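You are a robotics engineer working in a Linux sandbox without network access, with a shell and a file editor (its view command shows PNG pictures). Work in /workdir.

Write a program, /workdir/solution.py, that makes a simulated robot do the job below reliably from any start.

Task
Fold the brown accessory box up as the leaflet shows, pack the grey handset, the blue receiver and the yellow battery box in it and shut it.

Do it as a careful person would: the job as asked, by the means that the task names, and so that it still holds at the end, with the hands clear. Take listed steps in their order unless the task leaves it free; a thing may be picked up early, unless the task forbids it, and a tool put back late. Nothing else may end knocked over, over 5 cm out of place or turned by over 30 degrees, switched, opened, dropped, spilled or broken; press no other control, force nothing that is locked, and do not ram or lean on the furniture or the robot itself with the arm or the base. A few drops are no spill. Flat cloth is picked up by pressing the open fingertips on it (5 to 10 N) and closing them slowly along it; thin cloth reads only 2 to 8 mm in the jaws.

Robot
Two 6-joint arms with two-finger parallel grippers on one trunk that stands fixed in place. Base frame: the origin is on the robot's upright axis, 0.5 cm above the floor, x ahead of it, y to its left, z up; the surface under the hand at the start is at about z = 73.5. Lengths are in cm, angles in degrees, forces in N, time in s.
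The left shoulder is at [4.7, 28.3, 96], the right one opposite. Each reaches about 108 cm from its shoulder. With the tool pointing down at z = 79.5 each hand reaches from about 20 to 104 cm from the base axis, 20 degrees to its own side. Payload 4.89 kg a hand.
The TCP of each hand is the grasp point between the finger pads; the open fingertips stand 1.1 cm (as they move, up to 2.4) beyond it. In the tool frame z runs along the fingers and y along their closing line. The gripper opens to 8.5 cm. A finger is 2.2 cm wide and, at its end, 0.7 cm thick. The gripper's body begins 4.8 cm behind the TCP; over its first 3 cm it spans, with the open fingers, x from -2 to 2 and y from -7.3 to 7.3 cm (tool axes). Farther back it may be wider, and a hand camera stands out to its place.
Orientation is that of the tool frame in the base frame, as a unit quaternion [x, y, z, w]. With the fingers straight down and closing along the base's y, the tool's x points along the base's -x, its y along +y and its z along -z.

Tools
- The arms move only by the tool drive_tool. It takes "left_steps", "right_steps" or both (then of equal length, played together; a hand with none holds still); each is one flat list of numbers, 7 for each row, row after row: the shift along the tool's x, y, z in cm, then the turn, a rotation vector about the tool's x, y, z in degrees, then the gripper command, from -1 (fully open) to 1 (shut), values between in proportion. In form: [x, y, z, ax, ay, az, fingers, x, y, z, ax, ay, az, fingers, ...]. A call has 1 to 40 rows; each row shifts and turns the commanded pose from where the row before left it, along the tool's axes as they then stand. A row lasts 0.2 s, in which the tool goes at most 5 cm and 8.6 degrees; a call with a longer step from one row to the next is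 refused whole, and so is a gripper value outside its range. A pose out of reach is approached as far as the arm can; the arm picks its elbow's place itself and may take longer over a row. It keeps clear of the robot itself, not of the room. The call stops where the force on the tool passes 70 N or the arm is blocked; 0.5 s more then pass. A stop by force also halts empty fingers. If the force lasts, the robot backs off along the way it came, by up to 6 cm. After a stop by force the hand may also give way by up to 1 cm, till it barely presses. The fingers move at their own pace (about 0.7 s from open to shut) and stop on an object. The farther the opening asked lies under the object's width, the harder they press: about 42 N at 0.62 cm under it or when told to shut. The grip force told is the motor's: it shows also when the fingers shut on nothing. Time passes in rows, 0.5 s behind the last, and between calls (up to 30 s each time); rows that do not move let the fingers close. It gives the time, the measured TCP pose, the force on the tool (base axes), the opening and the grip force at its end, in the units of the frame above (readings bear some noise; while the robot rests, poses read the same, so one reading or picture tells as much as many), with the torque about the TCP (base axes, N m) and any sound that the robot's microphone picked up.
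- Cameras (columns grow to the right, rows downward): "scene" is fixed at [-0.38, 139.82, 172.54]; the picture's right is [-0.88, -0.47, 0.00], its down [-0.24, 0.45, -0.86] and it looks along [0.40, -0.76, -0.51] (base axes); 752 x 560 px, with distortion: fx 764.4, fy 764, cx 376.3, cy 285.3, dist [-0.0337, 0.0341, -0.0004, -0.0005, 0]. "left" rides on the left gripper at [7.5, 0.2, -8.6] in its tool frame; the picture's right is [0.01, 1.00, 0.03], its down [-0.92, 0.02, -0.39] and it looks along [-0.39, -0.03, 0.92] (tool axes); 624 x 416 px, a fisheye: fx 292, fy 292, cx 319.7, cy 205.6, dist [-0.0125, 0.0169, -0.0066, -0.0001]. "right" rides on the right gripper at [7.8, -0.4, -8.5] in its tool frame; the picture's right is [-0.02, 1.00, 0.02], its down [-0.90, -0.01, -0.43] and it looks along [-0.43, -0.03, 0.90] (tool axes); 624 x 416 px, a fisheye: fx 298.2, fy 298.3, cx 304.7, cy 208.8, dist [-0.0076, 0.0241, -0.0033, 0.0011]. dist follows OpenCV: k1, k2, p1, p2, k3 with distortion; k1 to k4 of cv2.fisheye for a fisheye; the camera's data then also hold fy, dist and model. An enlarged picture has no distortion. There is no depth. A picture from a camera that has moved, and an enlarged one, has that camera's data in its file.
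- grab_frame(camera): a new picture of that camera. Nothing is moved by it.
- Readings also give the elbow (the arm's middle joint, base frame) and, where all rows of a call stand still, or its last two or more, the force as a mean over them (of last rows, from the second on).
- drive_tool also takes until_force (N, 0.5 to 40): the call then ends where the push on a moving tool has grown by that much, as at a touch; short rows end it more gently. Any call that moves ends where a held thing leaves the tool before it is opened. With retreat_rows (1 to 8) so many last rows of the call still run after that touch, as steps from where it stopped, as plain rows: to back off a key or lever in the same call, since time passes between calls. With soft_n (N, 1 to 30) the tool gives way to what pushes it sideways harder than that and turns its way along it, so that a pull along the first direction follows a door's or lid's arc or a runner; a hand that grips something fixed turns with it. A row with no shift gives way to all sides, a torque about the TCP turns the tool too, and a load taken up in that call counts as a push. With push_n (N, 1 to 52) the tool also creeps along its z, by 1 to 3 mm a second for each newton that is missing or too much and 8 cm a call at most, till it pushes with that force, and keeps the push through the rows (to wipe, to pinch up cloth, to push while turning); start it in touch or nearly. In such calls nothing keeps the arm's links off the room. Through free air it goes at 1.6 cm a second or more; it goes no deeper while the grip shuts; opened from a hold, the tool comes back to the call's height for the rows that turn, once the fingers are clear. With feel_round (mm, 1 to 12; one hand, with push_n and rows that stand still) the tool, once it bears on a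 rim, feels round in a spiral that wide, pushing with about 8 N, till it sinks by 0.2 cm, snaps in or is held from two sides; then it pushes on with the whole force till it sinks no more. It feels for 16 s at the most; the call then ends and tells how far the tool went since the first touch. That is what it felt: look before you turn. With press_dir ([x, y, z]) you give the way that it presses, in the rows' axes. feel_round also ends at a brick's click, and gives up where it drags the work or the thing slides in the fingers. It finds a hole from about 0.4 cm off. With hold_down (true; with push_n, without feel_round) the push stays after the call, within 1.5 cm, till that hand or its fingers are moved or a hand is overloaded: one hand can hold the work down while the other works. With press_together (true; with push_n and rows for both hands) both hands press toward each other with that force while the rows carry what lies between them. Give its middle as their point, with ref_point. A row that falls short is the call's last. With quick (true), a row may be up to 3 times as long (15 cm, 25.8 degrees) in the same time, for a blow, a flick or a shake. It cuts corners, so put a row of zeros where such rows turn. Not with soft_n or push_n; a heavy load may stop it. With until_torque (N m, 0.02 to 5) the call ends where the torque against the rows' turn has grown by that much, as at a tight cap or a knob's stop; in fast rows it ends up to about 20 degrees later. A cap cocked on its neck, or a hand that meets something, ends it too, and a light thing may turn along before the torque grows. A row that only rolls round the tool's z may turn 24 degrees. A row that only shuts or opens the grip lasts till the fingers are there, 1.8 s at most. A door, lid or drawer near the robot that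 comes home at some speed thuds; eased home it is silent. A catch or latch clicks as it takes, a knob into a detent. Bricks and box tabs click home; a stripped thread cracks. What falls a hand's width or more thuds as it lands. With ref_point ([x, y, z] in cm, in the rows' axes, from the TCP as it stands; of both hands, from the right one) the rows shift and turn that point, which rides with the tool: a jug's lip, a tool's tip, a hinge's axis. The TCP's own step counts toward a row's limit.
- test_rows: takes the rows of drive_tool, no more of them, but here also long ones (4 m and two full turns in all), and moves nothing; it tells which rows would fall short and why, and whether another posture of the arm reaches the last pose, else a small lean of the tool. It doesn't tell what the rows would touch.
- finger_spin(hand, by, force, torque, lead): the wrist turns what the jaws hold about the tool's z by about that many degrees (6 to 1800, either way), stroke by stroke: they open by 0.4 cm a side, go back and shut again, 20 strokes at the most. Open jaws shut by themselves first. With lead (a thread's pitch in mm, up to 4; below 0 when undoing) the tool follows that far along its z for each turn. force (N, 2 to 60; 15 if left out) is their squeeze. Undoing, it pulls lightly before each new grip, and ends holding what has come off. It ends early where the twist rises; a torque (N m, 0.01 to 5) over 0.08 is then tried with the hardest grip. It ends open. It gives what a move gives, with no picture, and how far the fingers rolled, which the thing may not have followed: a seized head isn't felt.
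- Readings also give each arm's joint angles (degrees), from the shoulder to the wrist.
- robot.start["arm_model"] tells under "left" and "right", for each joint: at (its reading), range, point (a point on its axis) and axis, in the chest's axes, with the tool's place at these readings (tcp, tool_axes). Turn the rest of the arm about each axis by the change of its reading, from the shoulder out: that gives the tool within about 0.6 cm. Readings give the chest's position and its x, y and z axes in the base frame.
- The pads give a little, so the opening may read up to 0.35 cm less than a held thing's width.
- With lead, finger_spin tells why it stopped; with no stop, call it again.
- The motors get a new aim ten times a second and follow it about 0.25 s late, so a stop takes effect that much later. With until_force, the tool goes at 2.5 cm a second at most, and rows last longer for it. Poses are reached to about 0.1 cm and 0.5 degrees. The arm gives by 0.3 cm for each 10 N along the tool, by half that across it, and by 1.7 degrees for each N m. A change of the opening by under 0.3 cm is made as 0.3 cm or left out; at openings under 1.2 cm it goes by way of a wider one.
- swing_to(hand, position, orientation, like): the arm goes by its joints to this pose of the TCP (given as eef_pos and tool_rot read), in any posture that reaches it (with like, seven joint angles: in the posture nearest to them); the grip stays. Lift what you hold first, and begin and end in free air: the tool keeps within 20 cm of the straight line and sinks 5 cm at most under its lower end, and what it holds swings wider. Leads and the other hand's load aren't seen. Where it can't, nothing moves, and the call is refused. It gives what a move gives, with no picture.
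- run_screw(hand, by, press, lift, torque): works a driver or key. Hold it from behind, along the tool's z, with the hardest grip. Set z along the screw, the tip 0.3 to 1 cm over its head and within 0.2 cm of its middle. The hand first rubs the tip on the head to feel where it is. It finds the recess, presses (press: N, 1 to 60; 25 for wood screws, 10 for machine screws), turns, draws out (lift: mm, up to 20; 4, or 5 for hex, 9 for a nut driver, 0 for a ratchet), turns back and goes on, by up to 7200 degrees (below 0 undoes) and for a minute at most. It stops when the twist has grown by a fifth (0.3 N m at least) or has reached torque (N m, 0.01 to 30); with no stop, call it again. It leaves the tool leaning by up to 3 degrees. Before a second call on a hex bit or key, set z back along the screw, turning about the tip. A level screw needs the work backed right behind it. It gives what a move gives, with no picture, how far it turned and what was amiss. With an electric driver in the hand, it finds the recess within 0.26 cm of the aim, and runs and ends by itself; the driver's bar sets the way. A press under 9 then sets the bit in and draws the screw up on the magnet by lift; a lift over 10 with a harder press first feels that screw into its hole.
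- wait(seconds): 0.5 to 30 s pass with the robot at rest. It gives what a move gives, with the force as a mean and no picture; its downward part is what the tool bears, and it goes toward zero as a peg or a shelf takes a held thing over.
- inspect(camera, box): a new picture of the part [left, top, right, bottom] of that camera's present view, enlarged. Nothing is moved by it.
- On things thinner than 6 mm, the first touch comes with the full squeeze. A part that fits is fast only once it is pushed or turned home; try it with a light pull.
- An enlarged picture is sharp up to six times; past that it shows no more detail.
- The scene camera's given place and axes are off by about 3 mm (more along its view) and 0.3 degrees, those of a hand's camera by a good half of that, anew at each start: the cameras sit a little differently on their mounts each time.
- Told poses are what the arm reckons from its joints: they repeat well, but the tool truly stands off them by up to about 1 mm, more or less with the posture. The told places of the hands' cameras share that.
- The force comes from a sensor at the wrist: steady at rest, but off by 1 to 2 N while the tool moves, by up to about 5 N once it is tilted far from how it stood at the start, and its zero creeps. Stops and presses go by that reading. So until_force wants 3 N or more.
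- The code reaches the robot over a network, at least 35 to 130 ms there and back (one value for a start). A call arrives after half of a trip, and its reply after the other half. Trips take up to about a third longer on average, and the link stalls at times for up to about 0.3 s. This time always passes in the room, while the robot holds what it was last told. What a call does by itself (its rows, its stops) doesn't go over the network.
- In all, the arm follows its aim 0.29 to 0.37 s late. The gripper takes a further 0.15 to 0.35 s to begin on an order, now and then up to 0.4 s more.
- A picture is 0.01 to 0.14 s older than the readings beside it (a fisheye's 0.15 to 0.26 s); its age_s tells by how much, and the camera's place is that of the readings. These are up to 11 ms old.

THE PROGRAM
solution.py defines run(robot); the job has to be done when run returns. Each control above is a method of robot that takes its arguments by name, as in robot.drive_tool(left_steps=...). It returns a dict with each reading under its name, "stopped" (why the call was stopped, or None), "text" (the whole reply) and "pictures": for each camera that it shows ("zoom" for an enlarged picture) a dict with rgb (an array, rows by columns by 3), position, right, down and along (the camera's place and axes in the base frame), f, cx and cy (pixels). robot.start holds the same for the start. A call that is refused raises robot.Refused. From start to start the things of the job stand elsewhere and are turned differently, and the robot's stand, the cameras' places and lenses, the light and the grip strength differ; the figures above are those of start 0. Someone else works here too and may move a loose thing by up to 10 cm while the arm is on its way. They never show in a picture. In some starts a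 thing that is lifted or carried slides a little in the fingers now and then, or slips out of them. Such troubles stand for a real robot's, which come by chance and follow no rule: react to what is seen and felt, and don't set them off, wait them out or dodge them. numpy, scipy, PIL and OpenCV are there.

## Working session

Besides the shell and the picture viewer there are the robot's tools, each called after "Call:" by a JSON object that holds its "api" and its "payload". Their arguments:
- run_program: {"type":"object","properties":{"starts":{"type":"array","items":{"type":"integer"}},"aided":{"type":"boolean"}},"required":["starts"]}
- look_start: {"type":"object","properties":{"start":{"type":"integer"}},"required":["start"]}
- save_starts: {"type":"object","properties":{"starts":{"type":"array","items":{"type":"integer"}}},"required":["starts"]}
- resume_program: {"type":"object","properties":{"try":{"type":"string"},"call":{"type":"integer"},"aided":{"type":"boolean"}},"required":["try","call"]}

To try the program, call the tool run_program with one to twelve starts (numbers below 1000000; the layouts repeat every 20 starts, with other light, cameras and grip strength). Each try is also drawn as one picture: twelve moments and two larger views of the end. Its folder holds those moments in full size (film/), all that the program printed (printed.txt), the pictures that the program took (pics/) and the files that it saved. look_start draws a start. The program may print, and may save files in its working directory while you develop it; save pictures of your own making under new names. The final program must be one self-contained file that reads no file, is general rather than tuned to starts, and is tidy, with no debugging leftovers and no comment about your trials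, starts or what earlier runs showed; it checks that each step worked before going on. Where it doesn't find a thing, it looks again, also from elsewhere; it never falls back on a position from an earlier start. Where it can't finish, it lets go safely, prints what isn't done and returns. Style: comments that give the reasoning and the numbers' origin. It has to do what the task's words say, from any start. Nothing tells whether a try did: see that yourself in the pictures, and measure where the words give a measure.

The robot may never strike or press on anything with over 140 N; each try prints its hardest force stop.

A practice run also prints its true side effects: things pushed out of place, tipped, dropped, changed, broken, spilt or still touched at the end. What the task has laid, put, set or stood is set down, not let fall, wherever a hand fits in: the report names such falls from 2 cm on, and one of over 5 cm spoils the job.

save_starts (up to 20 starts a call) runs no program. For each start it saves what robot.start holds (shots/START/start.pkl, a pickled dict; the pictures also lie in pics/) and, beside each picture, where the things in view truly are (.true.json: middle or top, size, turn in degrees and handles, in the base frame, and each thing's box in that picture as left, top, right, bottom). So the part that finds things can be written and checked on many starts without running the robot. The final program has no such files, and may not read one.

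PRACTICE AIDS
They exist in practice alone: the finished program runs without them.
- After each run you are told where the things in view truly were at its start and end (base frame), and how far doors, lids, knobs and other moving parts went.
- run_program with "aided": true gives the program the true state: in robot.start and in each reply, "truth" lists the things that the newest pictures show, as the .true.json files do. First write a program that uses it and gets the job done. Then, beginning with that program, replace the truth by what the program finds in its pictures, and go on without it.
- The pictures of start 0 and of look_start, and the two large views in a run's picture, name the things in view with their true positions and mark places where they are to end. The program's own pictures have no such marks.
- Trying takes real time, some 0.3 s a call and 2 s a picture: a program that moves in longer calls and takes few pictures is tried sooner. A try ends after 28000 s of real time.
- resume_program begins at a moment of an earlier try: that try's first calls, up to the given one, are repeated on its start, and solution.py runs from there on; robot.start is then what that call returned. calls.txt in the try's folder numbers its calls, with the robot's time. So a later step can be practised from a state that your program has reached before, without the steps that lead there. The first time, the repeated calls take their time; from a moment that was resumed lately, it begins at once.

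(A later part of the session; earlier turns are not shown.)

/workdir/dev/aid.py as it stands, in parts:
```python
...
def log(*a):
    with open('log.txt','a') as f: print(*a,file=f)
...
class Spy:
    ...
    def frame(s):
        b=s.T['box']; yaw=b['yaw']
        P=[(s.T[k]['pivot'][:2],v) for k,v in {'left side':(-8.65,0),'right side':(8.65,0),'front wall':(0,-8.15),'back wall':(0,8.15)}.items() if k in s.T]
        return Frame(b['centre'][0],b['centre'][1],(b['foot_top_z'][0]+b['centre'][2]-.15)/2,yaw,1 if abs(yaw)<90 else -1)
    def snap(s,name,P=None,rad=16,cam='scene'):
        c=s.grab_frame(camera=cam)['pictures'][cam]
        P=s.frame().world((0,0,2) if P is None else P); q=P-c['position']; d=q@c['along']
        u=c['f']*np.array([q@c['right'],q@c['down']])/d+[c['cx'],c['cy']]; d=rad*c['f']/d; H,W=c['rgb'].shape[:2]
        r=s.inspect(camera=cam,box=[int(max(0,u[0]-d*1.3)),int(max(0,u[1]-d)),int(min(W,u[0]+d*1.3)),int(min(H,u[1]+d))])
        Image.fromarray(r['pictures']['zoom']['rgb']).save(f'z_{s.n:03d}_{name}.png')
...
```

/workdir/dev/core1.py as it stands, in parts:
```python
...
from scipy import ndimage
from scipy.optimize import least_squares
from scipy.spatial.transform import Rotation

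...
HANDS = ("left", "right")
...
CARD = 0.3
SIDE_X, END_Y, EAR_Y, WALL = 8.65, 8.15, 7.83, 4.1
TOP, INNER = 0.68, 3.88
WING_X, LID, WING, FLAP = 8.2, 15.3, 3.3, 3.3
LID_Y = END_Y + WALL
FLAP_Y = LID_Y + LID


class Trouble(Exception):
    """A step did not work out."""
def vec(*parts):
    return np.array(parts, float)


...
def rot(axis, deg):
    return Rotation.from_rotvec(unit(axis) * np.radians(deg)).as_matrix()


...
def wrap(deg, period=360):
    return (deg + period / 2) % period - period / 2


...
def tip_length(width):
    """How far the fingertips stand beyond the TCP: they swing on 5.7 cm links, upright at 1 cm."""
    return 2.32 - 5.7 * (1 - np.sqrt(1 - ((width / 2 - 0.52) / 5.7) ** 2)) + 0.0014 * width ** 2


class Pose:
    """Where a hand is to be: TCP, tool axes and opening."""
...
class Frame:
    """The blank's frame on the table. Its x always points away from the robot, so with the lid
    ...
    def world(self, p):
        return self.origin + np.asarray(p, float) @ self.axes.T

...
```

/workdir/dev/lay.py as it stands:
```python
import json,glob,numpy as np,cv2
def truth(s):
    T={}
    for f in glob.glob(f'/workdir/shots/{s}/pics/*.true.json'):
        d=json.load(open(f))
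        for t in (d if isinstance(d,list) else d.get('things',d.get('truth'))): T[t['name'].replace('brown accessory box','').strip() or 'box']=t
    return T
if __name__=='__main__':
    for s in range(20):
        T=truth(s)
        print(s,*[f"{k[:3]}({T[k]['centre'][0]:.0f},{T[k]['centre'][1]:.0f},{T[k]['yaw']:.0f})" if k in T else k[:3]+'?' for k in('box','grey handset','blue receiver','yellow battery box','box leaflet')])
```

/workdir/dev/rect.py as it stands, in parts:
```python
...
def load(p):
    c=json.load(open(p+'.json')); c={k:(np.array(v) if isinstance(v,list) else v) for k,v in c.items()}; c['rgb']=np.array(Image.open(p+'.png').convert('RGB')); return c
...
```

View /tmp/a.png

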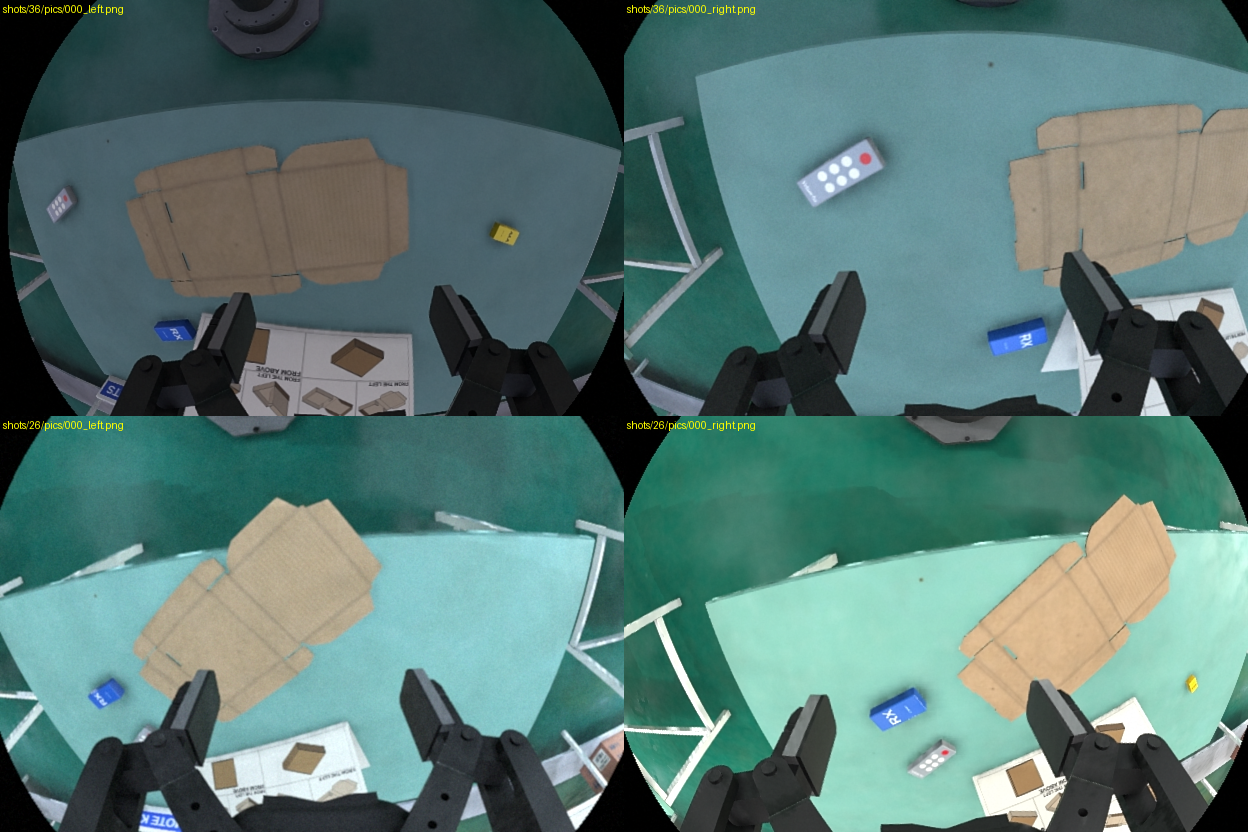

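```bash
cd /workdir && cat > dev/core2.py <<'E'


# ---------------------------------------------------------------------------------------------
# Shapes. Each is a list of slabs: (points round the slab's mid-plane, its thickness as a vector).
def outline(*corners, pitch=0.5):
    corners = np.array([(x, y, 0) for x, y in corners], float)
    return np.vstack([np.linspace(a, b, max(int(norm(b - a) / pitch), 1), endpoint=False)
                      for a, b in zip(corners, np.roll(corners, -1, 0))])


def both_halves(*corners):
    return outline(*corners, *[(-x, y) for x, y in reversed(corners)])


def cut_panels():
    """{name: (the panel it hangs on, direction away from the hinge, hinge's distance, outline)}"""
    top, inner = LID_Y + TOP, LID_Y + TOP + INNER
    panels = {
        "front": ("floor", -Y, END_Y, both_halves((8.78, -END_Y), (8.78, -LID_Y))),
        "top": ("front", -Y, LID_Y, both_halves((8.4, -LID_Y), (8.4, -top))),
        "inner": ("top", -Y, top, both_halves((8.35, -top), (8.08, -inner), (6.6, -inner), (6.3, -inner - CARD),
                                              (3.2, -inner - CARD), (2.9, -inner))),
        "back": ("floor", Y, END_Y, both_halves((SIDE_X, END_Y), (SIDE_X, LID_Y))),
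        "lid": ("back", Y, LID_Y, both_halves((WING_X, LID_Y), (WING_X, FLAP_Y))),
        "flap": ("lid", Y, FLAP_Y, both_halves((7.75, FLAP_Y), (6.55, FLAP_Y + FLAP)))}
    for side, s in SIDES.items():
        flip, rim = vec(s, 1, 1), SIDE_X + WALL
        panels[side + " side"] = ("floor", s * X, SIDE_X, flip * outline(
            (SIDE_X, -EAR_Y), (rim, -EAR_Y), (rim, EAR_Y), (SIDE_X, EAR_Y)))
        panels[side + " wing"] = ("lid", s * X, WING_X, flip * outline(
            (WING_X, 12.85), (9, 13.1), (9.9, 13.85), (10.8, 15.1), (11.5, 16.55), (11.5, 25.5), (WING_X, 26.8)))
        for end, e, tip in (("front", -1, 13.08), ("back", 1, 12.68)):
            panels[f"{side} {end} ear"] = (side + " side", e * Y, EAR_Y, vec(s, e, 1) * outline(
                (8.95, EAR_Y), (12.55, EAR_Y), (12.55, tip - 1.9), (11.5, tip), (8.95, tip)))
    return panels


SIDES = {"near": -1, "far": 1}
FLOOR = both_halves((SIDE_X, -END_Y), (SIDE_X, END_Y))
PANELS = cut_panels()


def box_shape(frame, folds):
    """The blank with its creases bent by folds ({panel: degrees}; flat where not given)."""
    placed = {"floor": (np.eye(3), Z * CARD / 2, FLOOR)}
    for name, (parent, out, distance, points) in PANELS.items():
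        R, shift, _ = placed[parent]
        S = R @ rot(np.cross(out, Z), folds.get(name, 0))
        placed[name] = (S, shift + (R - S) @ out * distance, points)
    return [(frame.world(points @ R.T + shift), frame.axes @ R[:, 2] * CARD) for R, shift, points in placed.values()]


def item_shape(name, frame):
    width, length, height = ITEMS[name]
    points = both_halves((width / 2, -length / 2), (width / 2, length / 2))
    return [(frame.world(points + Z * height / 2), frame.axes[:, 2] * height)]


# ---------------------------------------------------------------------------------------------
# Seeing. Colours are taken as tints, (log red/green, log blue/green) less the table's own, which
# brightness, shade and a camera's cast leave alone. These are the tints of the things' paints.
TINTS = {"table": (0, 0), "card": (0.42, -0.15), "handset": (0.24, 0.11),
         "receiver": (-0.11, 0.55), "battery box": (0.37, -0.7)}
CELL = 0.5
GRID = np.stack(np.meshgrid(np.arange(30, 115, CELL), np.arange(-80, 80, CELL), [0], indexing="ij"), -1)[:, :, 0]


def cells(points):
    """Column and row of points on the plan of the table."""
    return ((points - GRID[0, 0]) / CELL)[..., 1::-1]


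def sample(image, at, outside=np.nan):
    return ndimage.map_coordinates(image, [np.atleast_1d(at[..., 1]), np.atleast_1d(at[..., 0])],
                                   output=float, order=1, cval=outside)


def filled(size, polygons):
    image = np.zeros(size[:2], np.uint8)
    for polygon in polygons:
        cv2.fillPoly(image, [np.rint(polygon * 16).astype(np.int32)], 1, shift=4)
    return image


def footprint(shape):
    return filled(GRID.shape, [cells(points) for points, _ in shape]) > 0


def distance_to(mask):
    return ndimage.distance_transform_edt(~mask) * CELL


class View:
    """A hand camera's picture, sorted into the paints."""

    def __init__(self, picture, hand):
        self.picture, self.eye = picture, np.array(picture["position"])
        self.axes = np.column_stack([picture[key] for key in ("right", "down", "along")])
        self.colour = np.log(cv2.GaussianBlur(picture["rgb"].astype(np.float32), (0, 0), 0.9) + 4)
        self.tint = self.colour[..., ::2] - self.colour[..., 1:2]
        # The lens goes dark 64 degrees off its axis, and the hand's own fingers are in the way.
        rows, columns = np.indices(self.tint.shape[:2])
        self.hidden = np.hypot(columns - picture["cx"], rows - picture["cy"]) > picture["f"] * np.radians(64)
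        pad, tip = hand.width / 2, tip_length(hand.width) + 0.3
        finger = [(1.4, pad - 0.3, tip), (1.4, pad + 1.5, tip), (2.2, pad + 3.6, tip - 4), (2.5, 0, -5), (2.5, 7.3, -5)]
        for s in (-1, 1):
            points = np.vstack([finger * vec(1, s, 1), finger * vec(-1, s, 1)]) @ hand.R.T + hand.p
            self.hidden |= filled(rows.shape, [cv2.convexHull(self.pixels(points).astype(np.float32))]) > 0

    def pixels(self, points):
        lens, q = self.picture, (points - self.eye) @ self.axes
        off = np.hypot(q[..., :1], q[..., 1:2]) + 1e-9
        angle = np.arctan2(off, q[..., 2:])
        bend = np.polyval([*lens["dist"][::-1], 1], np.minimum(angle, 1.3) ** 2)
        return q[..., :2] / off * angle * bend * (lens["f"], lens["fy"]) + (lens["cx"], lens["cy"])

    def table_tint(self, z):
        """The commonest green in the part of the table that the hands work on."""
        at = self.pixels(GRID[50:110:2, 70:250:2].reshape(-1, 3) + Z * z)
        at = at[sample(self.hidden, at, 1) == 0]
        tints = np.column_stack([sample(self.tint[..., i], at) for i in (0, 1)])
        tint = np.median(tints[tints[:, 0] <= np.median(tints[:, 0])], 0)
        for _ in range(5):
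            tint = np.median(tints[norm(tints - tint, axis=1) < 0.1], 0)
        return tint

    def sort(self, table):
        """Give each pixel its share (0 to 1, NaN where hidden) of each paint."""
        tint = self.tint - table
        off = {paint: norm(tint - np.float32(own), axis=2) for paint, own in TINTS.items()}
        self.share = {}
        for paint in TINTS:
            rival = np.min([off[other] for other in TINTS if other != paint], 0)
            self.share[paint] = np.clip(0.5 + (rival - off[paint]) * 6, 0, 1)
        # Card shades into the table through grey, so grey counts only where it is broad. It is
        # then the other hand, the leaflet or an item, and tells nothing about the card behind.
        other = ndimage.binary_opening(np.maximum(self.share["table"], self.share["card"]) < 0.5, np.ones((4, 4)))
        self.share["card"] = np.clip(0.5 + (off["table"] - off["card"]) * 3, 0, 1)
        self.share["card"][ndimage.binary_dilation(other, iterations=2)] = np.nan
        for share in self.share.values():
            share[self.hidden] = np.nan
        return self

    def plan(self, image, z):
        return sample(image, self.pixels(GRID + Z * z))


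def plan_of(views, paint, z):
    """On the plan at height z: 1 where all views show the paint, -1 where none, 0 where unseen."""
    votes = np.array([view.plan(view.share[paint], z) * 2 - 1 for view in views])
    return (np.nansum(votes, 0) / np.maximum(np.isfinite(votes).sum(0), 1)).astype(np.float32)


def search(plan, shape_at, yaws, allowed=True):
    """Slide and turn a shape over the plan; it should be all paint, and a 1.5 cm rim round it none.
    Returns the best x, y, yaw and its score, which is 1 for a perfect match and 0 for a blank."""
    best = (0, 0, 0, -1)
    for yaw in yaws:
        polygons = [points[:, 1::-1] / CELL for points, _ in shape_at(Frame(0, 0, 0, yaw))]
        reach = int(np.abs(np.vstack(polygons)).max()) + 5
        body = filled((2 * reach + 1,) * 2, [polygon + reach for polygon in polygons]) > 0
        rim = ndimage.binary_dilation(body, iterations=4) & ~ndimage.binary_dilation(body)
        score = cv2.filter2D(plan, -1, (body / body.sum() - rim / rim.sum()) / 2, borderType=cv2.BORDER_CONSTANT) * allowed
        if score.max() > best[3]:
            best = (*GRID.reshape(-1, 3)[score.argmax(), :2], yaw, score.max())
    return best


def faces(shape, parts=(-0.5, 0.5)):
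    return [points + thickness * part for points, thickness in shape for part in parts]


def silhouette(view, shape):
    return filled(view.hidden.shape, [view.pixels(face) for face in faces(shape, (-0.5, 0, 0.5))])


def find_edges(view, paint, shape, window):
    """For the points on the shape's silhouette, where the paint ends within that many cm.
    Returns their indices, and for each the edge as a line in the picture, scaled to read in cm."""
    rings = [view.pixels(face) for face in faces(shape)]
    at, along = np.vstack(rings), np.vstack([np.roll(ring, -1, 0) - np.roll(ring, 1, 0) for ring in rings])
    normal = along[:, ::-1] * (1, -1) / (norm(along, axis=1, keepdims=True) + 1e-9)
    mask = silhouette(view, shape)
    normal *= np.where(sample(mask, at + 2 * normal) > 0.5, -1, 1)[:, None]
    scale = view.picture["f"] / norm(np.vstack(faces(shape)) - view.eye, axis=1)
    half = np.maximum(window * scale, 3.5)
    steps = half[:, None] * np.linspace(-1, 1, 49)[1::2]
    probes = at[:, None] + normal[:, None] * steps[..., None]
    expected, seen = sample(mask, probes) > 0.5, sample(view.share[paint], probes)
    good = ((expected == (steps < 0)) | (abs(steps) < 1.3)).all(1)
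    good &= (seen[:, 0] > 0.7) & (seen[:, -1] < 0.3) & np.isfinite(seen).all(1)
    offset = (at * normal).sum(1) + (2 * seen.mean(1) - 1) * half
    return np.flatnonzero(good), (normal / scale[:, None])[good], (offset / scale)[good]


def fit(views, paint, shape_of, guess, spread, windows=(1.2, 0.7, 0.35)):
    """Adjust the numbers that shape_of takes till its silhouette lies on the paint's edges.
    Returns them, and how many points then lie within 0.2 cm of an edge."""
    guess, spread = np.array(guess, float), np.array(spread, float)
    change = np.zeros(len(guess))
    for window in windows:
        edges = [find_edges(view, paint, shape_of(guess + change * spread), window) for view in views]

        def misses(change):
            points = np.vstack(faces(shape_of(guess + change * spread)))
            return np.concatenate([(view.pixels(points[which]) * normal).sum(1) - offset
                                   for view, (which, normal, offset) in zip(views, edges)])

        # Gauss-Newton with Cauchy weights. Neighbouring points err together, so each counts
        # as if it were off by 0.3 cm.
        miss = misses(change)
        slope = np.column_stack([(misses(change + 0.01 * d) - miss) / 0.01 for d in np.eye(len(guess))])
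        start = miss - slope @ change
        for _ in range(5):
            weighted = slope.T / (1 + (3 * miss / window) ** 2) / 0.3 ** 2
            change = -np.linalg.solve(weighted @ slope + np.eye(len(guess)), weighted @ start)
            miss = start + slope @ change
    return guess + change * spread, int((abs(miss) < 0.2).sum())
E
python3 - <<'E'
s=open('/workdir/dev/core1.py').read()
s=s.replace("from scipy.optimize import least_squares\n","")
s=s.replace("FLAP_Y = LID_Y + LID\n","FLAP_Y = LID_Y + LID\n# Width, length and height of what is to be packed, in the order asked.\nITEMS = {\"handset\": (4.0, 11.0, 1.9), \"receiver\": (4.2, 9.5, 2.5), \"battery box\": (2.6, 5.2, 1.6)}\n")
open('/workdir/dev/core1.py','w').write(s)
E
cat > dev/off.py <<'E'
# offline harness
import sys,pickle,time,glob,json,os; sys.path.insert(0,'/workdir/dev')
for f in sorted(glob.glob('/workdir/dev/core?.py')): exec(compile(open(f).read(),f,'exec'))
from PIL import Image
from lay import truth
np.set_printoptions(precision=2,suppress=True,linewidth=200)
FULL={'handset':'grey handset','receiver':'blue receiver','battery box':'yellow battery box'}
def pose_of(d,h): return Pose(d[h+'_eef_pos'],Rotation.from_quat(d[h+'_tool_rot']).as_matrix(),min(8.5,d[h+'_gripper_width']))
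def start_views(s):
    d=pickle.load(open(f'/workdir/shots/{s}/start.pkl','rb')); V=[View(d['pictures'][h],pose_of(d,h)) for h in HANDS]
    return [v.sort(v.table_tint(74)) for v in V]
def draw(v,shapes,col=(255,0,0),sc=1,im=None):
    im=cv2.resize(v.picture['rgb'],None,fx=sc,fy=sc,interpolation=cv2.INTER_CUBIC) if im is None else im
    for sh in shapes:
        for f in faces(sh,(.5,)): cv2.polylines(im,[np.rint(((v.pixels(f)+.5)*sc-.5)*16).astype(np.int32)],True,col,1,cv2.LINE_AA,4)
    return im
def classes(v):
    C={'table':(0,110,0),'card':(170,100,40),'handset':(200,200,200),'receiver':(0,0,255),'battery box':(255,255,0)}
    return np.clip(sum(np.nan_to_num(v.share[k])[...,None]*np.array(c) for k,c in C.items()),0,255).astype(np.uint8)
def show(ims,cols,sc=1):
    ims=list(ims)+[np.zeros_like(ims[0])]*(-len(ims)%cols)
    im=np.vstack([np.hstack(ims[i:i+cols]) for i in range(0,len(ims),cols)])
    Image.fromarray(cv2.resize(im,None,fx=sc,fy=sc,interpolation=cv2.INTER_AREA)).save('/tmp/a.png')
E
cat > dev/t1.py <<'E'
from off import *
for s in range(40):
    t0=time.time(); V=start_views(s); T=truth(s); b=T['box']; z=(b['foot_top_z'][0]+b['centre'][2]-.15)/2
    x,y,yaw,sc=search(plan_of(V,'card',74),lambda f:box_shape(f,{}),range(0,360,4))
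    p,n=fit(V,'card',lambda p:box_shape(Frame(*p),{}),(x,y,74,yaw),(1,1,1,3))
    o=f"{s:2d} {sc:.2f} {n} {np.r_[p[:2]-b['centre'][:2],p[2]-z,wrap(p[3]-b['yaw'])]}"
    for k in ITEMS:
        x,y,yaw,sc=search(plan_of(V,k,p[2]+ITEMS[k][2]/2),lambda f:item_shape(k,f),range(0,180,10))
        q,n=fit(V,k,lambda q:item_shape(k,Frame(*q)),(x,y,p[2],yaw),(1,1,.1,8))
        t=T.get(FULL[k]); o+=f" | {sc:.2f} {n} "+(f"{norm(q[:2]-t['centre'][:2]):.1f} {wrap(q[3]-t['yaw'],180):.0f}" if t else '?')
    print(o)
print(time.time()-t0)
E
python3 dev/t1.py
```

```text
 0 0.77 450 [-0.24  0.14  0.24 -0.04] | 0.72 93 0.2 1 | 0.64 84 0.2 -1 | 0.96 35 0.4 -2
 1 0.87 557 [-0.17  0.16  0.21  0.17] | 0.84 48 0.7 1 | 0.65 91 0.3 -0 | 0.85 33 0.2 -4
 2 0.92 547 [-0.16 -0.17 -0.09 -0.22] | 0.80 67 0.4 1 | 0.77 65 0.2 0 | 0.80 34 0.2 -2
 3 0.90 486 [ 0.11 -0.27  0.13  0.9 ] | 0.86 60 0.3 -2 | 0.76 86 0.3 -1 | 0.79 35 0.3 0
 4 0.84 483 [-0.13  0.13 -0.04 -0.24] | 0.89 75 0.3 0 | 0.81 68 0.3 -0 | 0.76 30 0.3 1
 5 0.96 495 [-0.07 -0.19 -0.33 -0.06] | 0.74 51 0.3 -1 | 0.76 70 0.3 -0 | 0.85 37 0.4 1
 6 0.79 404 [ 0.07 -0.16 -0.18  0.02] | 0.65 15 40.2 -32 | 0.77 44 0.4 -1 | 0.81 24 0.5 0
 7 0.82 449 [-0.11 -0.24 -0.19  0.42] | 0.72 40 0.2 -6 | 0.28 0 46.0 -12 | 0.89 60 0.2 -1
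 8 0.97 609 [-0.24 -0.47  0.22  0.26] | 0.83 68 0.4 0 | 0.84 53 0.3 0 | 0.91 32 0.3 -0
 9 0.74 458 [0.12 0.   0.05 0.11] | 0.77 38 0.5 2 | 0.73 102 0.3 0 | 0.92 58 0.2 -2
10 0.94 563 [-0.25  0.03  0.07 -0.46] | 0.87 50 0.0 1 | 0.69 39 0.2 -1 | 0.92 37 0.2 -1
11 0.84 504 [-0.3  -0.24 -0.16 -0.11] | 0.79 50 1.3 0 | 0.65 79 0.6 -0 | 0.93 32 0.2 -0
12 0.92 367 [-0.08 -0.08 -0.08  0.2 ] | 0.79 83 0.1 0 | 0.48 10 2.6 -86 | 0.91 60 0.2 0
13 0.75 470 [ 0.29 -0.01 -0.4   0.09] | 0.84 74 0.4 -0 | 0.80 81 0.3 -1 | 0.32 0 103.0 3
14 0.89 486 [-0.15 -0.1   0.18 -0.26] | 0.93 67 0.1 -0 | 0.71 64 0.1 0 | 0.88 39 0.0 1
15 0.83 637 [-0.04 -0.2   0.08 -0.58] | 0.86 56 0.4 1 | 0.81 54 0.6 -1 | 0.92 30 0.3 -1
16 0.73 407 [-0.    0.11  0.34 -0.14] | 0.80 69 0.3 0 | 0.29 0 47.0 8 | 0.33 0 108.0 49
17 0.87 528 [ 0.19 -0.07  0.14 -0.46] | 0.89 78 0.4 1 | 0.76 95 0.2 -0 | 0.88 40 0.3 0
18 0.95 769 [ 0.03 -0.15  0.01  0.26] | 0.86 78 0.5 -0 | 0.75 92 0.2 -1 | 0.87 48 0.2 -0
19 0.78 559 [-0.11  0.01 -0.34  0.1 ] | 0.87 41 0.5 -1 | 0.57 17 0.4 10 | 0.72 33 0.6 -1
20 0.64 279 [-0.03 -0.    0.12  0.07] | 0.73 56 0.1 -0 | 0.65 54 0.1 -1 | 0.95 28 0.6 -1
21 0.75 526 [-0.09  0.04  0.4  -0.14] | 0.74 39 0.9 -0 | 0.66 79 0.2 0 | 0.33 0 52.2 -47
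22 0.93 662 [ 0.    0.07  0.04 -0.05] | 0.86 20 0.2 7 | 0.78 101 0.1 1 | 0.89 30 0.1 -1
23 0.80 536 [ 0.12 -0.13  0.31  0.32] | 0.63 63 0.1 -1 | 0.66 100 0.0 -0 | 0.97 32 0.1 -1
24 0.70 418 [ 0.04 -0.02  0.18 -0.33] | 0.89 54 0.5 2 | 0.70 78 0.2 -1 | 0.29 0 106.5 67
25 0.72 582 [-0.06  0.4   0.14 -0.17] | 0.88 88 0.2 -1 | 0.75 85 0.1 -1 | 0.77 65 0.4 1
26 0.75 645 [ 0.05 -0.08  0.28  0.35] | 0.63 7 53.2 64 | 0.73 39 0.1 0 | 0.84 26 0.2 1
27 0.93 663 [-0.17  0.08  0.03  0.33] | 0.86 95 0.1 -0 | 0.28 0 21.5 8 | 0.85 58 0.2 0
28 0.95 876 [-0.03  0.    0.11  0.13] | 0.76 39 0.2 -0 | 0.74 72 0.1 0 | 0.86 70 0.1 0
29 0.79 587 [-0.08 -0.12  0.11  0.2 ] | 0.88 113 0.2 -1 | 0.75 102 0.1 1 | 0.86 52 0.3 -1
30 0.95 724 [-0.11 -0.09  0.1  -0.21] | 0.63 27 0.7 1 | 0.78 62 0.0 -0 | 0.87 30 0.2 -1
31 0.70 441 [ 0.28  0.28 -0.19  0.22] | 0.81 31 1.0 0 | 0.70 79 0.5 -0 | 0.89 27 0.1 -1
32 0.90 571 [-0.09  0.04 -0.05 -0.37] | 0.85 94 0.4 -0 | 0.49 23 0.3 -3 | 0.88 55 0.2 1
33 0.88 409 [-0.16 -0.11 -0.35  0.34] | 0.93 68 0.2 -0 | 0.75 98 0.3 -1 | 0.79 16 0.5 29
34 0.85 603 [ 0.1   0.09 -0.34 -0.19] | 0.82 58 0.3 0 | 0.58 44 0.2 -0 | 0.84 68 0.1 1
35 0.93 646 [-0.08 -0.15 -0.01 -0.23] | 0.85 56 0.1 0 | 0.88 64 0.0 1 | 0.95 21 0.2 1
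36 0.85 613 [-0.02  0.13 -0.06 -0.34] | 0.84 113 0.1 -1 | 0.27 0 46.2 58 | 0.91 30 0.2 1
37 0.83 543 [ 0.    0.23 -0.2  -0.54] | 0.88 71 0.2 1 | 0.77 75 0.2 1 | 0.88 51 0.1 0
38 0.85 581 [ 0.31 -0.16 -0.41  0.41] | 0.76 12 1.7 -10 | 0.80 111 0.3 -0 | 0.80 42 0.7 -1
39 0.83 573 [-0.16 -0.13  0.35  0.05] | 0.75 134 0.3 -0 | 0.86 46 0.3 0 | 0.78 24 0.7 3
0.682105541229248
```

```bash
cd /workdir && cat >> dev/core2.py <<'E'


def table_margin(views, z):
    """For each cell of the plan, how far it lies inside the table's near edge and its two ends.
    The floor is green too, so an edge is a long straight step in colour with the table's on one side."""
    plans = [(np.dstack([view.plan(view.colour[..., i], z) for i in range(3)]), view.plan(view.share["table"], z),
              np.nan_to_num(view.plan(view.share["card"], z))) for view in views]

    def edge(inward, turns, offsets, stretch):
        steps = []
        for colour, table, card in plans:
            def moved(image, count):
                return np.roll(image, np.rint(-count * inward[:2]).astype(int), (0, 1))
            step = np.clip(norm(moved(colour, 1) - moved(colour, -1), axis=2) / 0.15, 0, 1)
            steps.append(step * np.minimum(moved(table, 3), moved(table, 8)) * (1 - moved(card, -2)))
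        step = np.nansum(steps, 0) / np.maximum(np.isfinite(steps).sum(0), 1)
        normals = [rot(Z, turn) @ inward for turn in turns]
        score = np.array([sample(step, cells(offsets[:, None, None] * normal + stretch @ rot(Z, turn).T), 0).mean(1)
                          for turn, normal in zip(turns, normals)])
        i, j = np.unravel_index(score.argmax(), score.shape)
        log('edge', turns[i], offsets[j], round(score.max(), 2), round(np.median(score), 2), round(score[:, abs(offsets - offsets[j]) > 3].max(), 2))
        return turns[i], offsets[j], GRID @ normals[i] - offsets[j]

    turn, near, margin = edge(X, np.arange(-15, 15, 0.5), np.arange(34, 64, 0.25), np.arange(-50, 50)[:, None] * Y)
    for s in (-1, 1):
        end = edge(s * Y, turn + vec(-1, 0, 1), np.arange(-76, -42, 0.25), (near + np.arange(2, 45))[:, None] * X)[2]
        margin = np.minimum(margin, end)
    return margin
E
cat > dev/t2.py <<'E'
from off import *
import off
L=[]; off.log=lambda *a: L.append(' '.join(map(str,a[1:])))
for s in sorted(range(40),key=lambda s:s%20):
    V=start_views(s); T=truth(s); b=T['box']; z=b['foot_top_z'][0]
    L.clear(); m=table_margin(V,z); print(s,' | '.join(L))
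E
python3 dev/t2.py
```

```text
0 -5.0 46.25 1.0 0.17 0.47 | -4.0 -49.25 0.2 0.07 0.13 | -4.0 -60.0 0.87 0.23 0.56
20 -4.5 46.0 1.0 0.23 0.47 | -5.5 -50.5 0.16 0.05 0.14 | -4.5 -59.0 0.96 0.26 0.7
1 -1.5 51.25 0.74 0.18 0.51 | -0.5 -71.0 0.89 0.06 0.82 | -2.5 -65.5 0.97 0.1 0.91
21 -1.0 51.0 0.76 0.26 0.49 | -2.0 -74.0 0.84 0.07 0.83 | 0.0 -69.0 0.84 0.09 0.67
2 5.5 50.25 0.9 0.15 0.49 | 5.5 -68.5 0.97 0.09 0.75 | 4.5 -69.25 0.94 0.11 0.7
22 6.0 49.75 0.94 0.15 0.48 | 6.0 -68.75 0.92 0.09 0.5 | 5.0 -69.5 0.84 0.08 0.67
3 6.0 49.25 0.56 0.16 0.38 | 5.0 -42.25 0.26 0.1 0.15 | 5.0 -59.25 0.99 0.12 0.75
23 8.0 48.5 0.43 0.05 0.26 | 7.0 -55.5 0.13 0.09 0.12 | 7.0 -61.5 0.86 0.13 0.64
4 2.0 52.25 1.0 0.31 0.67 | 3.0 -73.25 0.91 0.1 0.24 | 1.0 -63.75 0.77 0.1 0.71
24 2.0 52.0 1.0 0.33 0.61 | 3.0 -74.25 0.78 0.07 0.12 | 3.0 -66.5 0.72 0.09 0.67
5 4.0 44.75 0.96 0.16 0.56 | 4.0 -66.25 0.11 0.07 0.1 | 4.0 -64.0 0.98 0.11 0.63
25 3.5 44.75 0.94 0.17 0.56 | 2.5 -76.0 0.19 0.11 0.15 | 4.5 -63.75 0.98 0.11 0.65
6 6.0 54.25 0.66 0.22 0.52 | 5.0 -42.25 0.14 0.09 0.13 | 7.0 -65.25 0.79 0.1 0.61
26 6.5 53.5 0.68 0.31 0.51 | 5.5 -42.25 0.18 0.08 0.15 | 5.5 -63.5 0.91 0.09 0.73
7 1.0 43.75 0.86 0.17 0.57 | 0.0 -66.0 0.77 0.09 0.7 | 2.0 -76.0 0.76 0.08 0.31
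27 1.0 43.75 0.82 0.15 0.52 | 2.0 -63.0 0.99 0.08 0.84 | 1.0 -75.0 0.94 0.08 0.32
8 -4.0 44.0 0.88 0.17 0.53 | -3.0 -71.75 0.79 0.06 0.34 | -5.0 -67.0 0.77 0.12 0.44
28 -4.0 44.25 0.82 0.13 0.47 | -3.0 -71.25 0.88 0.11 0.82 | -3.0 -68.5 0.92 0.09 0.56
9 -6.0 45.75 0.8 0.2 0.53 | -7.0 -75.0 0.69 0.09 0.54 | -5.0 -67.5 0.69 0.09 0.35
29 -6.0 46.0 0.78 0.15 0.44 | -5.0 -71.75 0.59 0.08 0.36 | -7.0 -65.0 0.84 0.09 0.52
10 4.5 47.0 0.56 0.15 0.45 | 5.5 -58.75 0.1 0.08 0.1 | 5.5 -62.75 0.77 0.1 0.56
30 4.5 47.0 0.56 0.13 0.51 | 5.5 -44.5 0.08 0.05 0.07 | 3.5 -61.25 0.62 0.06 0.6
11 1.0 52.5 0.8 0.2 0.53 | 2.0 -65.5 0.73 0.08 0.66 | 0.0 -73.0 0.86 0.08 0.12
31 1.0 52.5 0.81 0.26 0.59 | 2.0 -71.75 0.58 0.06 0.52 | 0.0 -72.5 0.65 0.08 0.39
12 5.0 47.5 0.65 0.17 0.5 | 5.0 -64.75 1.0 0.1 0.76 | 6.0 -74.5 0.43 0.07 0.34
32 5.0 47.25 0.65 0.18 0.4 | 5.0 -65.5 0.48 0.1 0.35 | 4.0 -72.5 0.96 0.12 0.87
13 -6.5 52.75 0.69 0.21 0.52 | -5.5 -62.0 0.54 0.04 0.49 | -7.5 -42.5 0.34 0.07 0.31
33 -6.5 52.5 0.69 0.2 0.52 | -7.5 -64.75 0.96 0.07 0.62 | -6.5 -43.75 0.36 0.07 0.26
14 -3.0 44.25 0.81 0.11 0.31 | -2.0 -64.5 0.96 0.08 0.67 | -4.0 -72.75 0.86 0.08 0.45
34 -2.5 44.0 0.82 0.15 0.5 | -1.5 -64.25 0.76 0.09 0.69 | -3.5 -73.25 0.95 0.08 0.11
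15 -3.5 46.75 0.94 0.18 0.49 | -2.5 -68.0 0.71 0.06 0.64 | -4.5 -70.0 0.75 0.07 0.64
35 -3.0 47.0 0.45 0.06 0.27 | -2.0 -67.25 0.89 0.08 0.62 | -2.0 -72.25 0.92 0.08 0.61
16 -4.0 50.5 0.95 0.35 0.64 | -5.0 -42.25 0.11 0.05 0.08 | -3.0 -56.25 0.87 0.15 0.59
36 -4.0 46.25 1.0 0.2 0.52 | -3.0 -55.25 0.16 0.06 0.12 | -4.0 -49.5 0.97 0.27 0.66
17 -6.0 43.0 0.96 0.13 0.59 | -5.0 -59.75 0.67 0.09 0.64 | -5.0 -42.25 0.18 0.08 0.12
37 -5.5 43.0 0.96 0.13 0.55 | -5.5 -61.25 0.74 0.08 0.58 | -4.5 -42.25 0.18 0.1 0.14
18 -3.5 48.5 0.77 0.21 0.47 | -2.5 -59.0 0.71 0.07 0.67 | -2.5 -76.0 0.21 0.08 0.15
38 -3.0 48.5 0.79 0.23 0.54 | -2.0 -59.75 0.74 0.08 0.66 | -3.0 -75.25 0.17 0.08 0.16
19 3.5 54.5 1.0 0.28 0.56 | 3.5 -61.75 1.0 0.08 0.68 | 2.5 -75.5 0.41 0.06 0.33
39 3.5 54.5 0.96 0.32 0.68 | 2.5 -63.25 0.55 0.09 0.46 | 2.5 -76.0 0.42 0.09 0.4
```

```bash
cd /workdir && cat > dev/t2.py <<'E'
from off import *
import off
L=[]; off.log=lambda *a: L.append(' '.join(map(str,a[1:])))
ims=[]
for s in map(int,sys.argv[1:]):
    V=start_views(s); T=truth(s); b=T['box']; z=b['foot_top_z'][0]
    L.clear(); m=table_margin(V,z); print(s,' | '.join(L))
    for v in V:
        im=np.nan_to_num(np.dstack([v.plan(v.picture['rgb'][...,i],z) for i in range(3)])).astype(np.uint8)
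        im[(abs(m)<.26)&(np.indices(m.shape).sum(0)%12<3)]=(255,0,0); ims.append(im[::-1,::-1])
show(ims,4,1.3)
E
python3 dev/t2.py 16 36 1 21 3 23 30 13 6 31 35 7 >/dev/null
```

```text
(no output)
```

View /tmp/a.png

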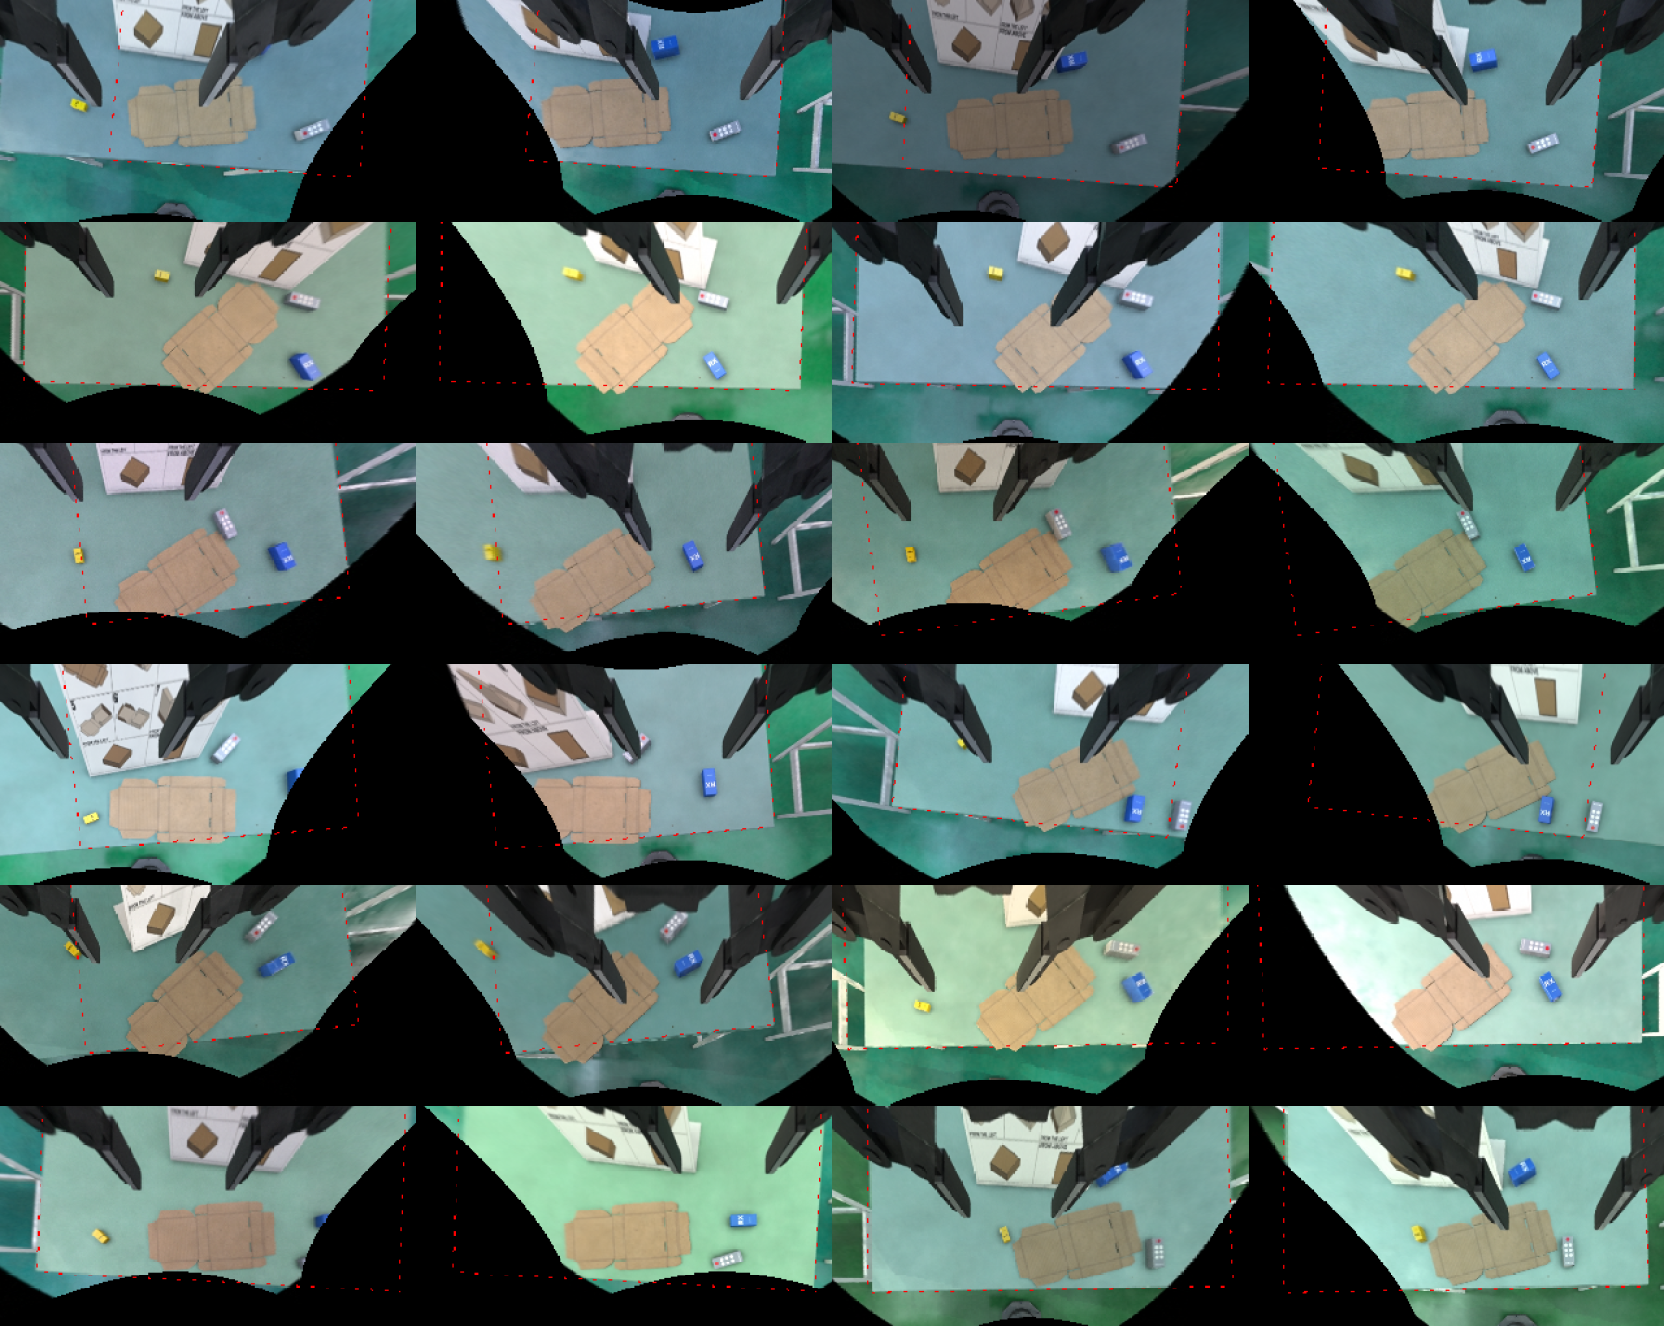

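```bash
cd /workdir && cat > dev/t3.py <<'E'
from off import *
ims=[]
for s,i in ((31,0),(31,1),(1,1),(36,0),(23,1),(21,0)):
    v=start_views(s)[i]; ims+=[v.picture['rgb'],classes(v)]; print(s,i,v.table_tint(74))
show(ims,4,.7)
E
python3 dev/t3.py
```

```text
31 0 [-0.2  -0.18]
31 1 [-0.18 -0.06]
1 1 [-0.2  -0.13]
36 0 [-0.26  0.08]
23 1 [-0.43 -0.08]
21 0 [-0.23  0.1 ]
```

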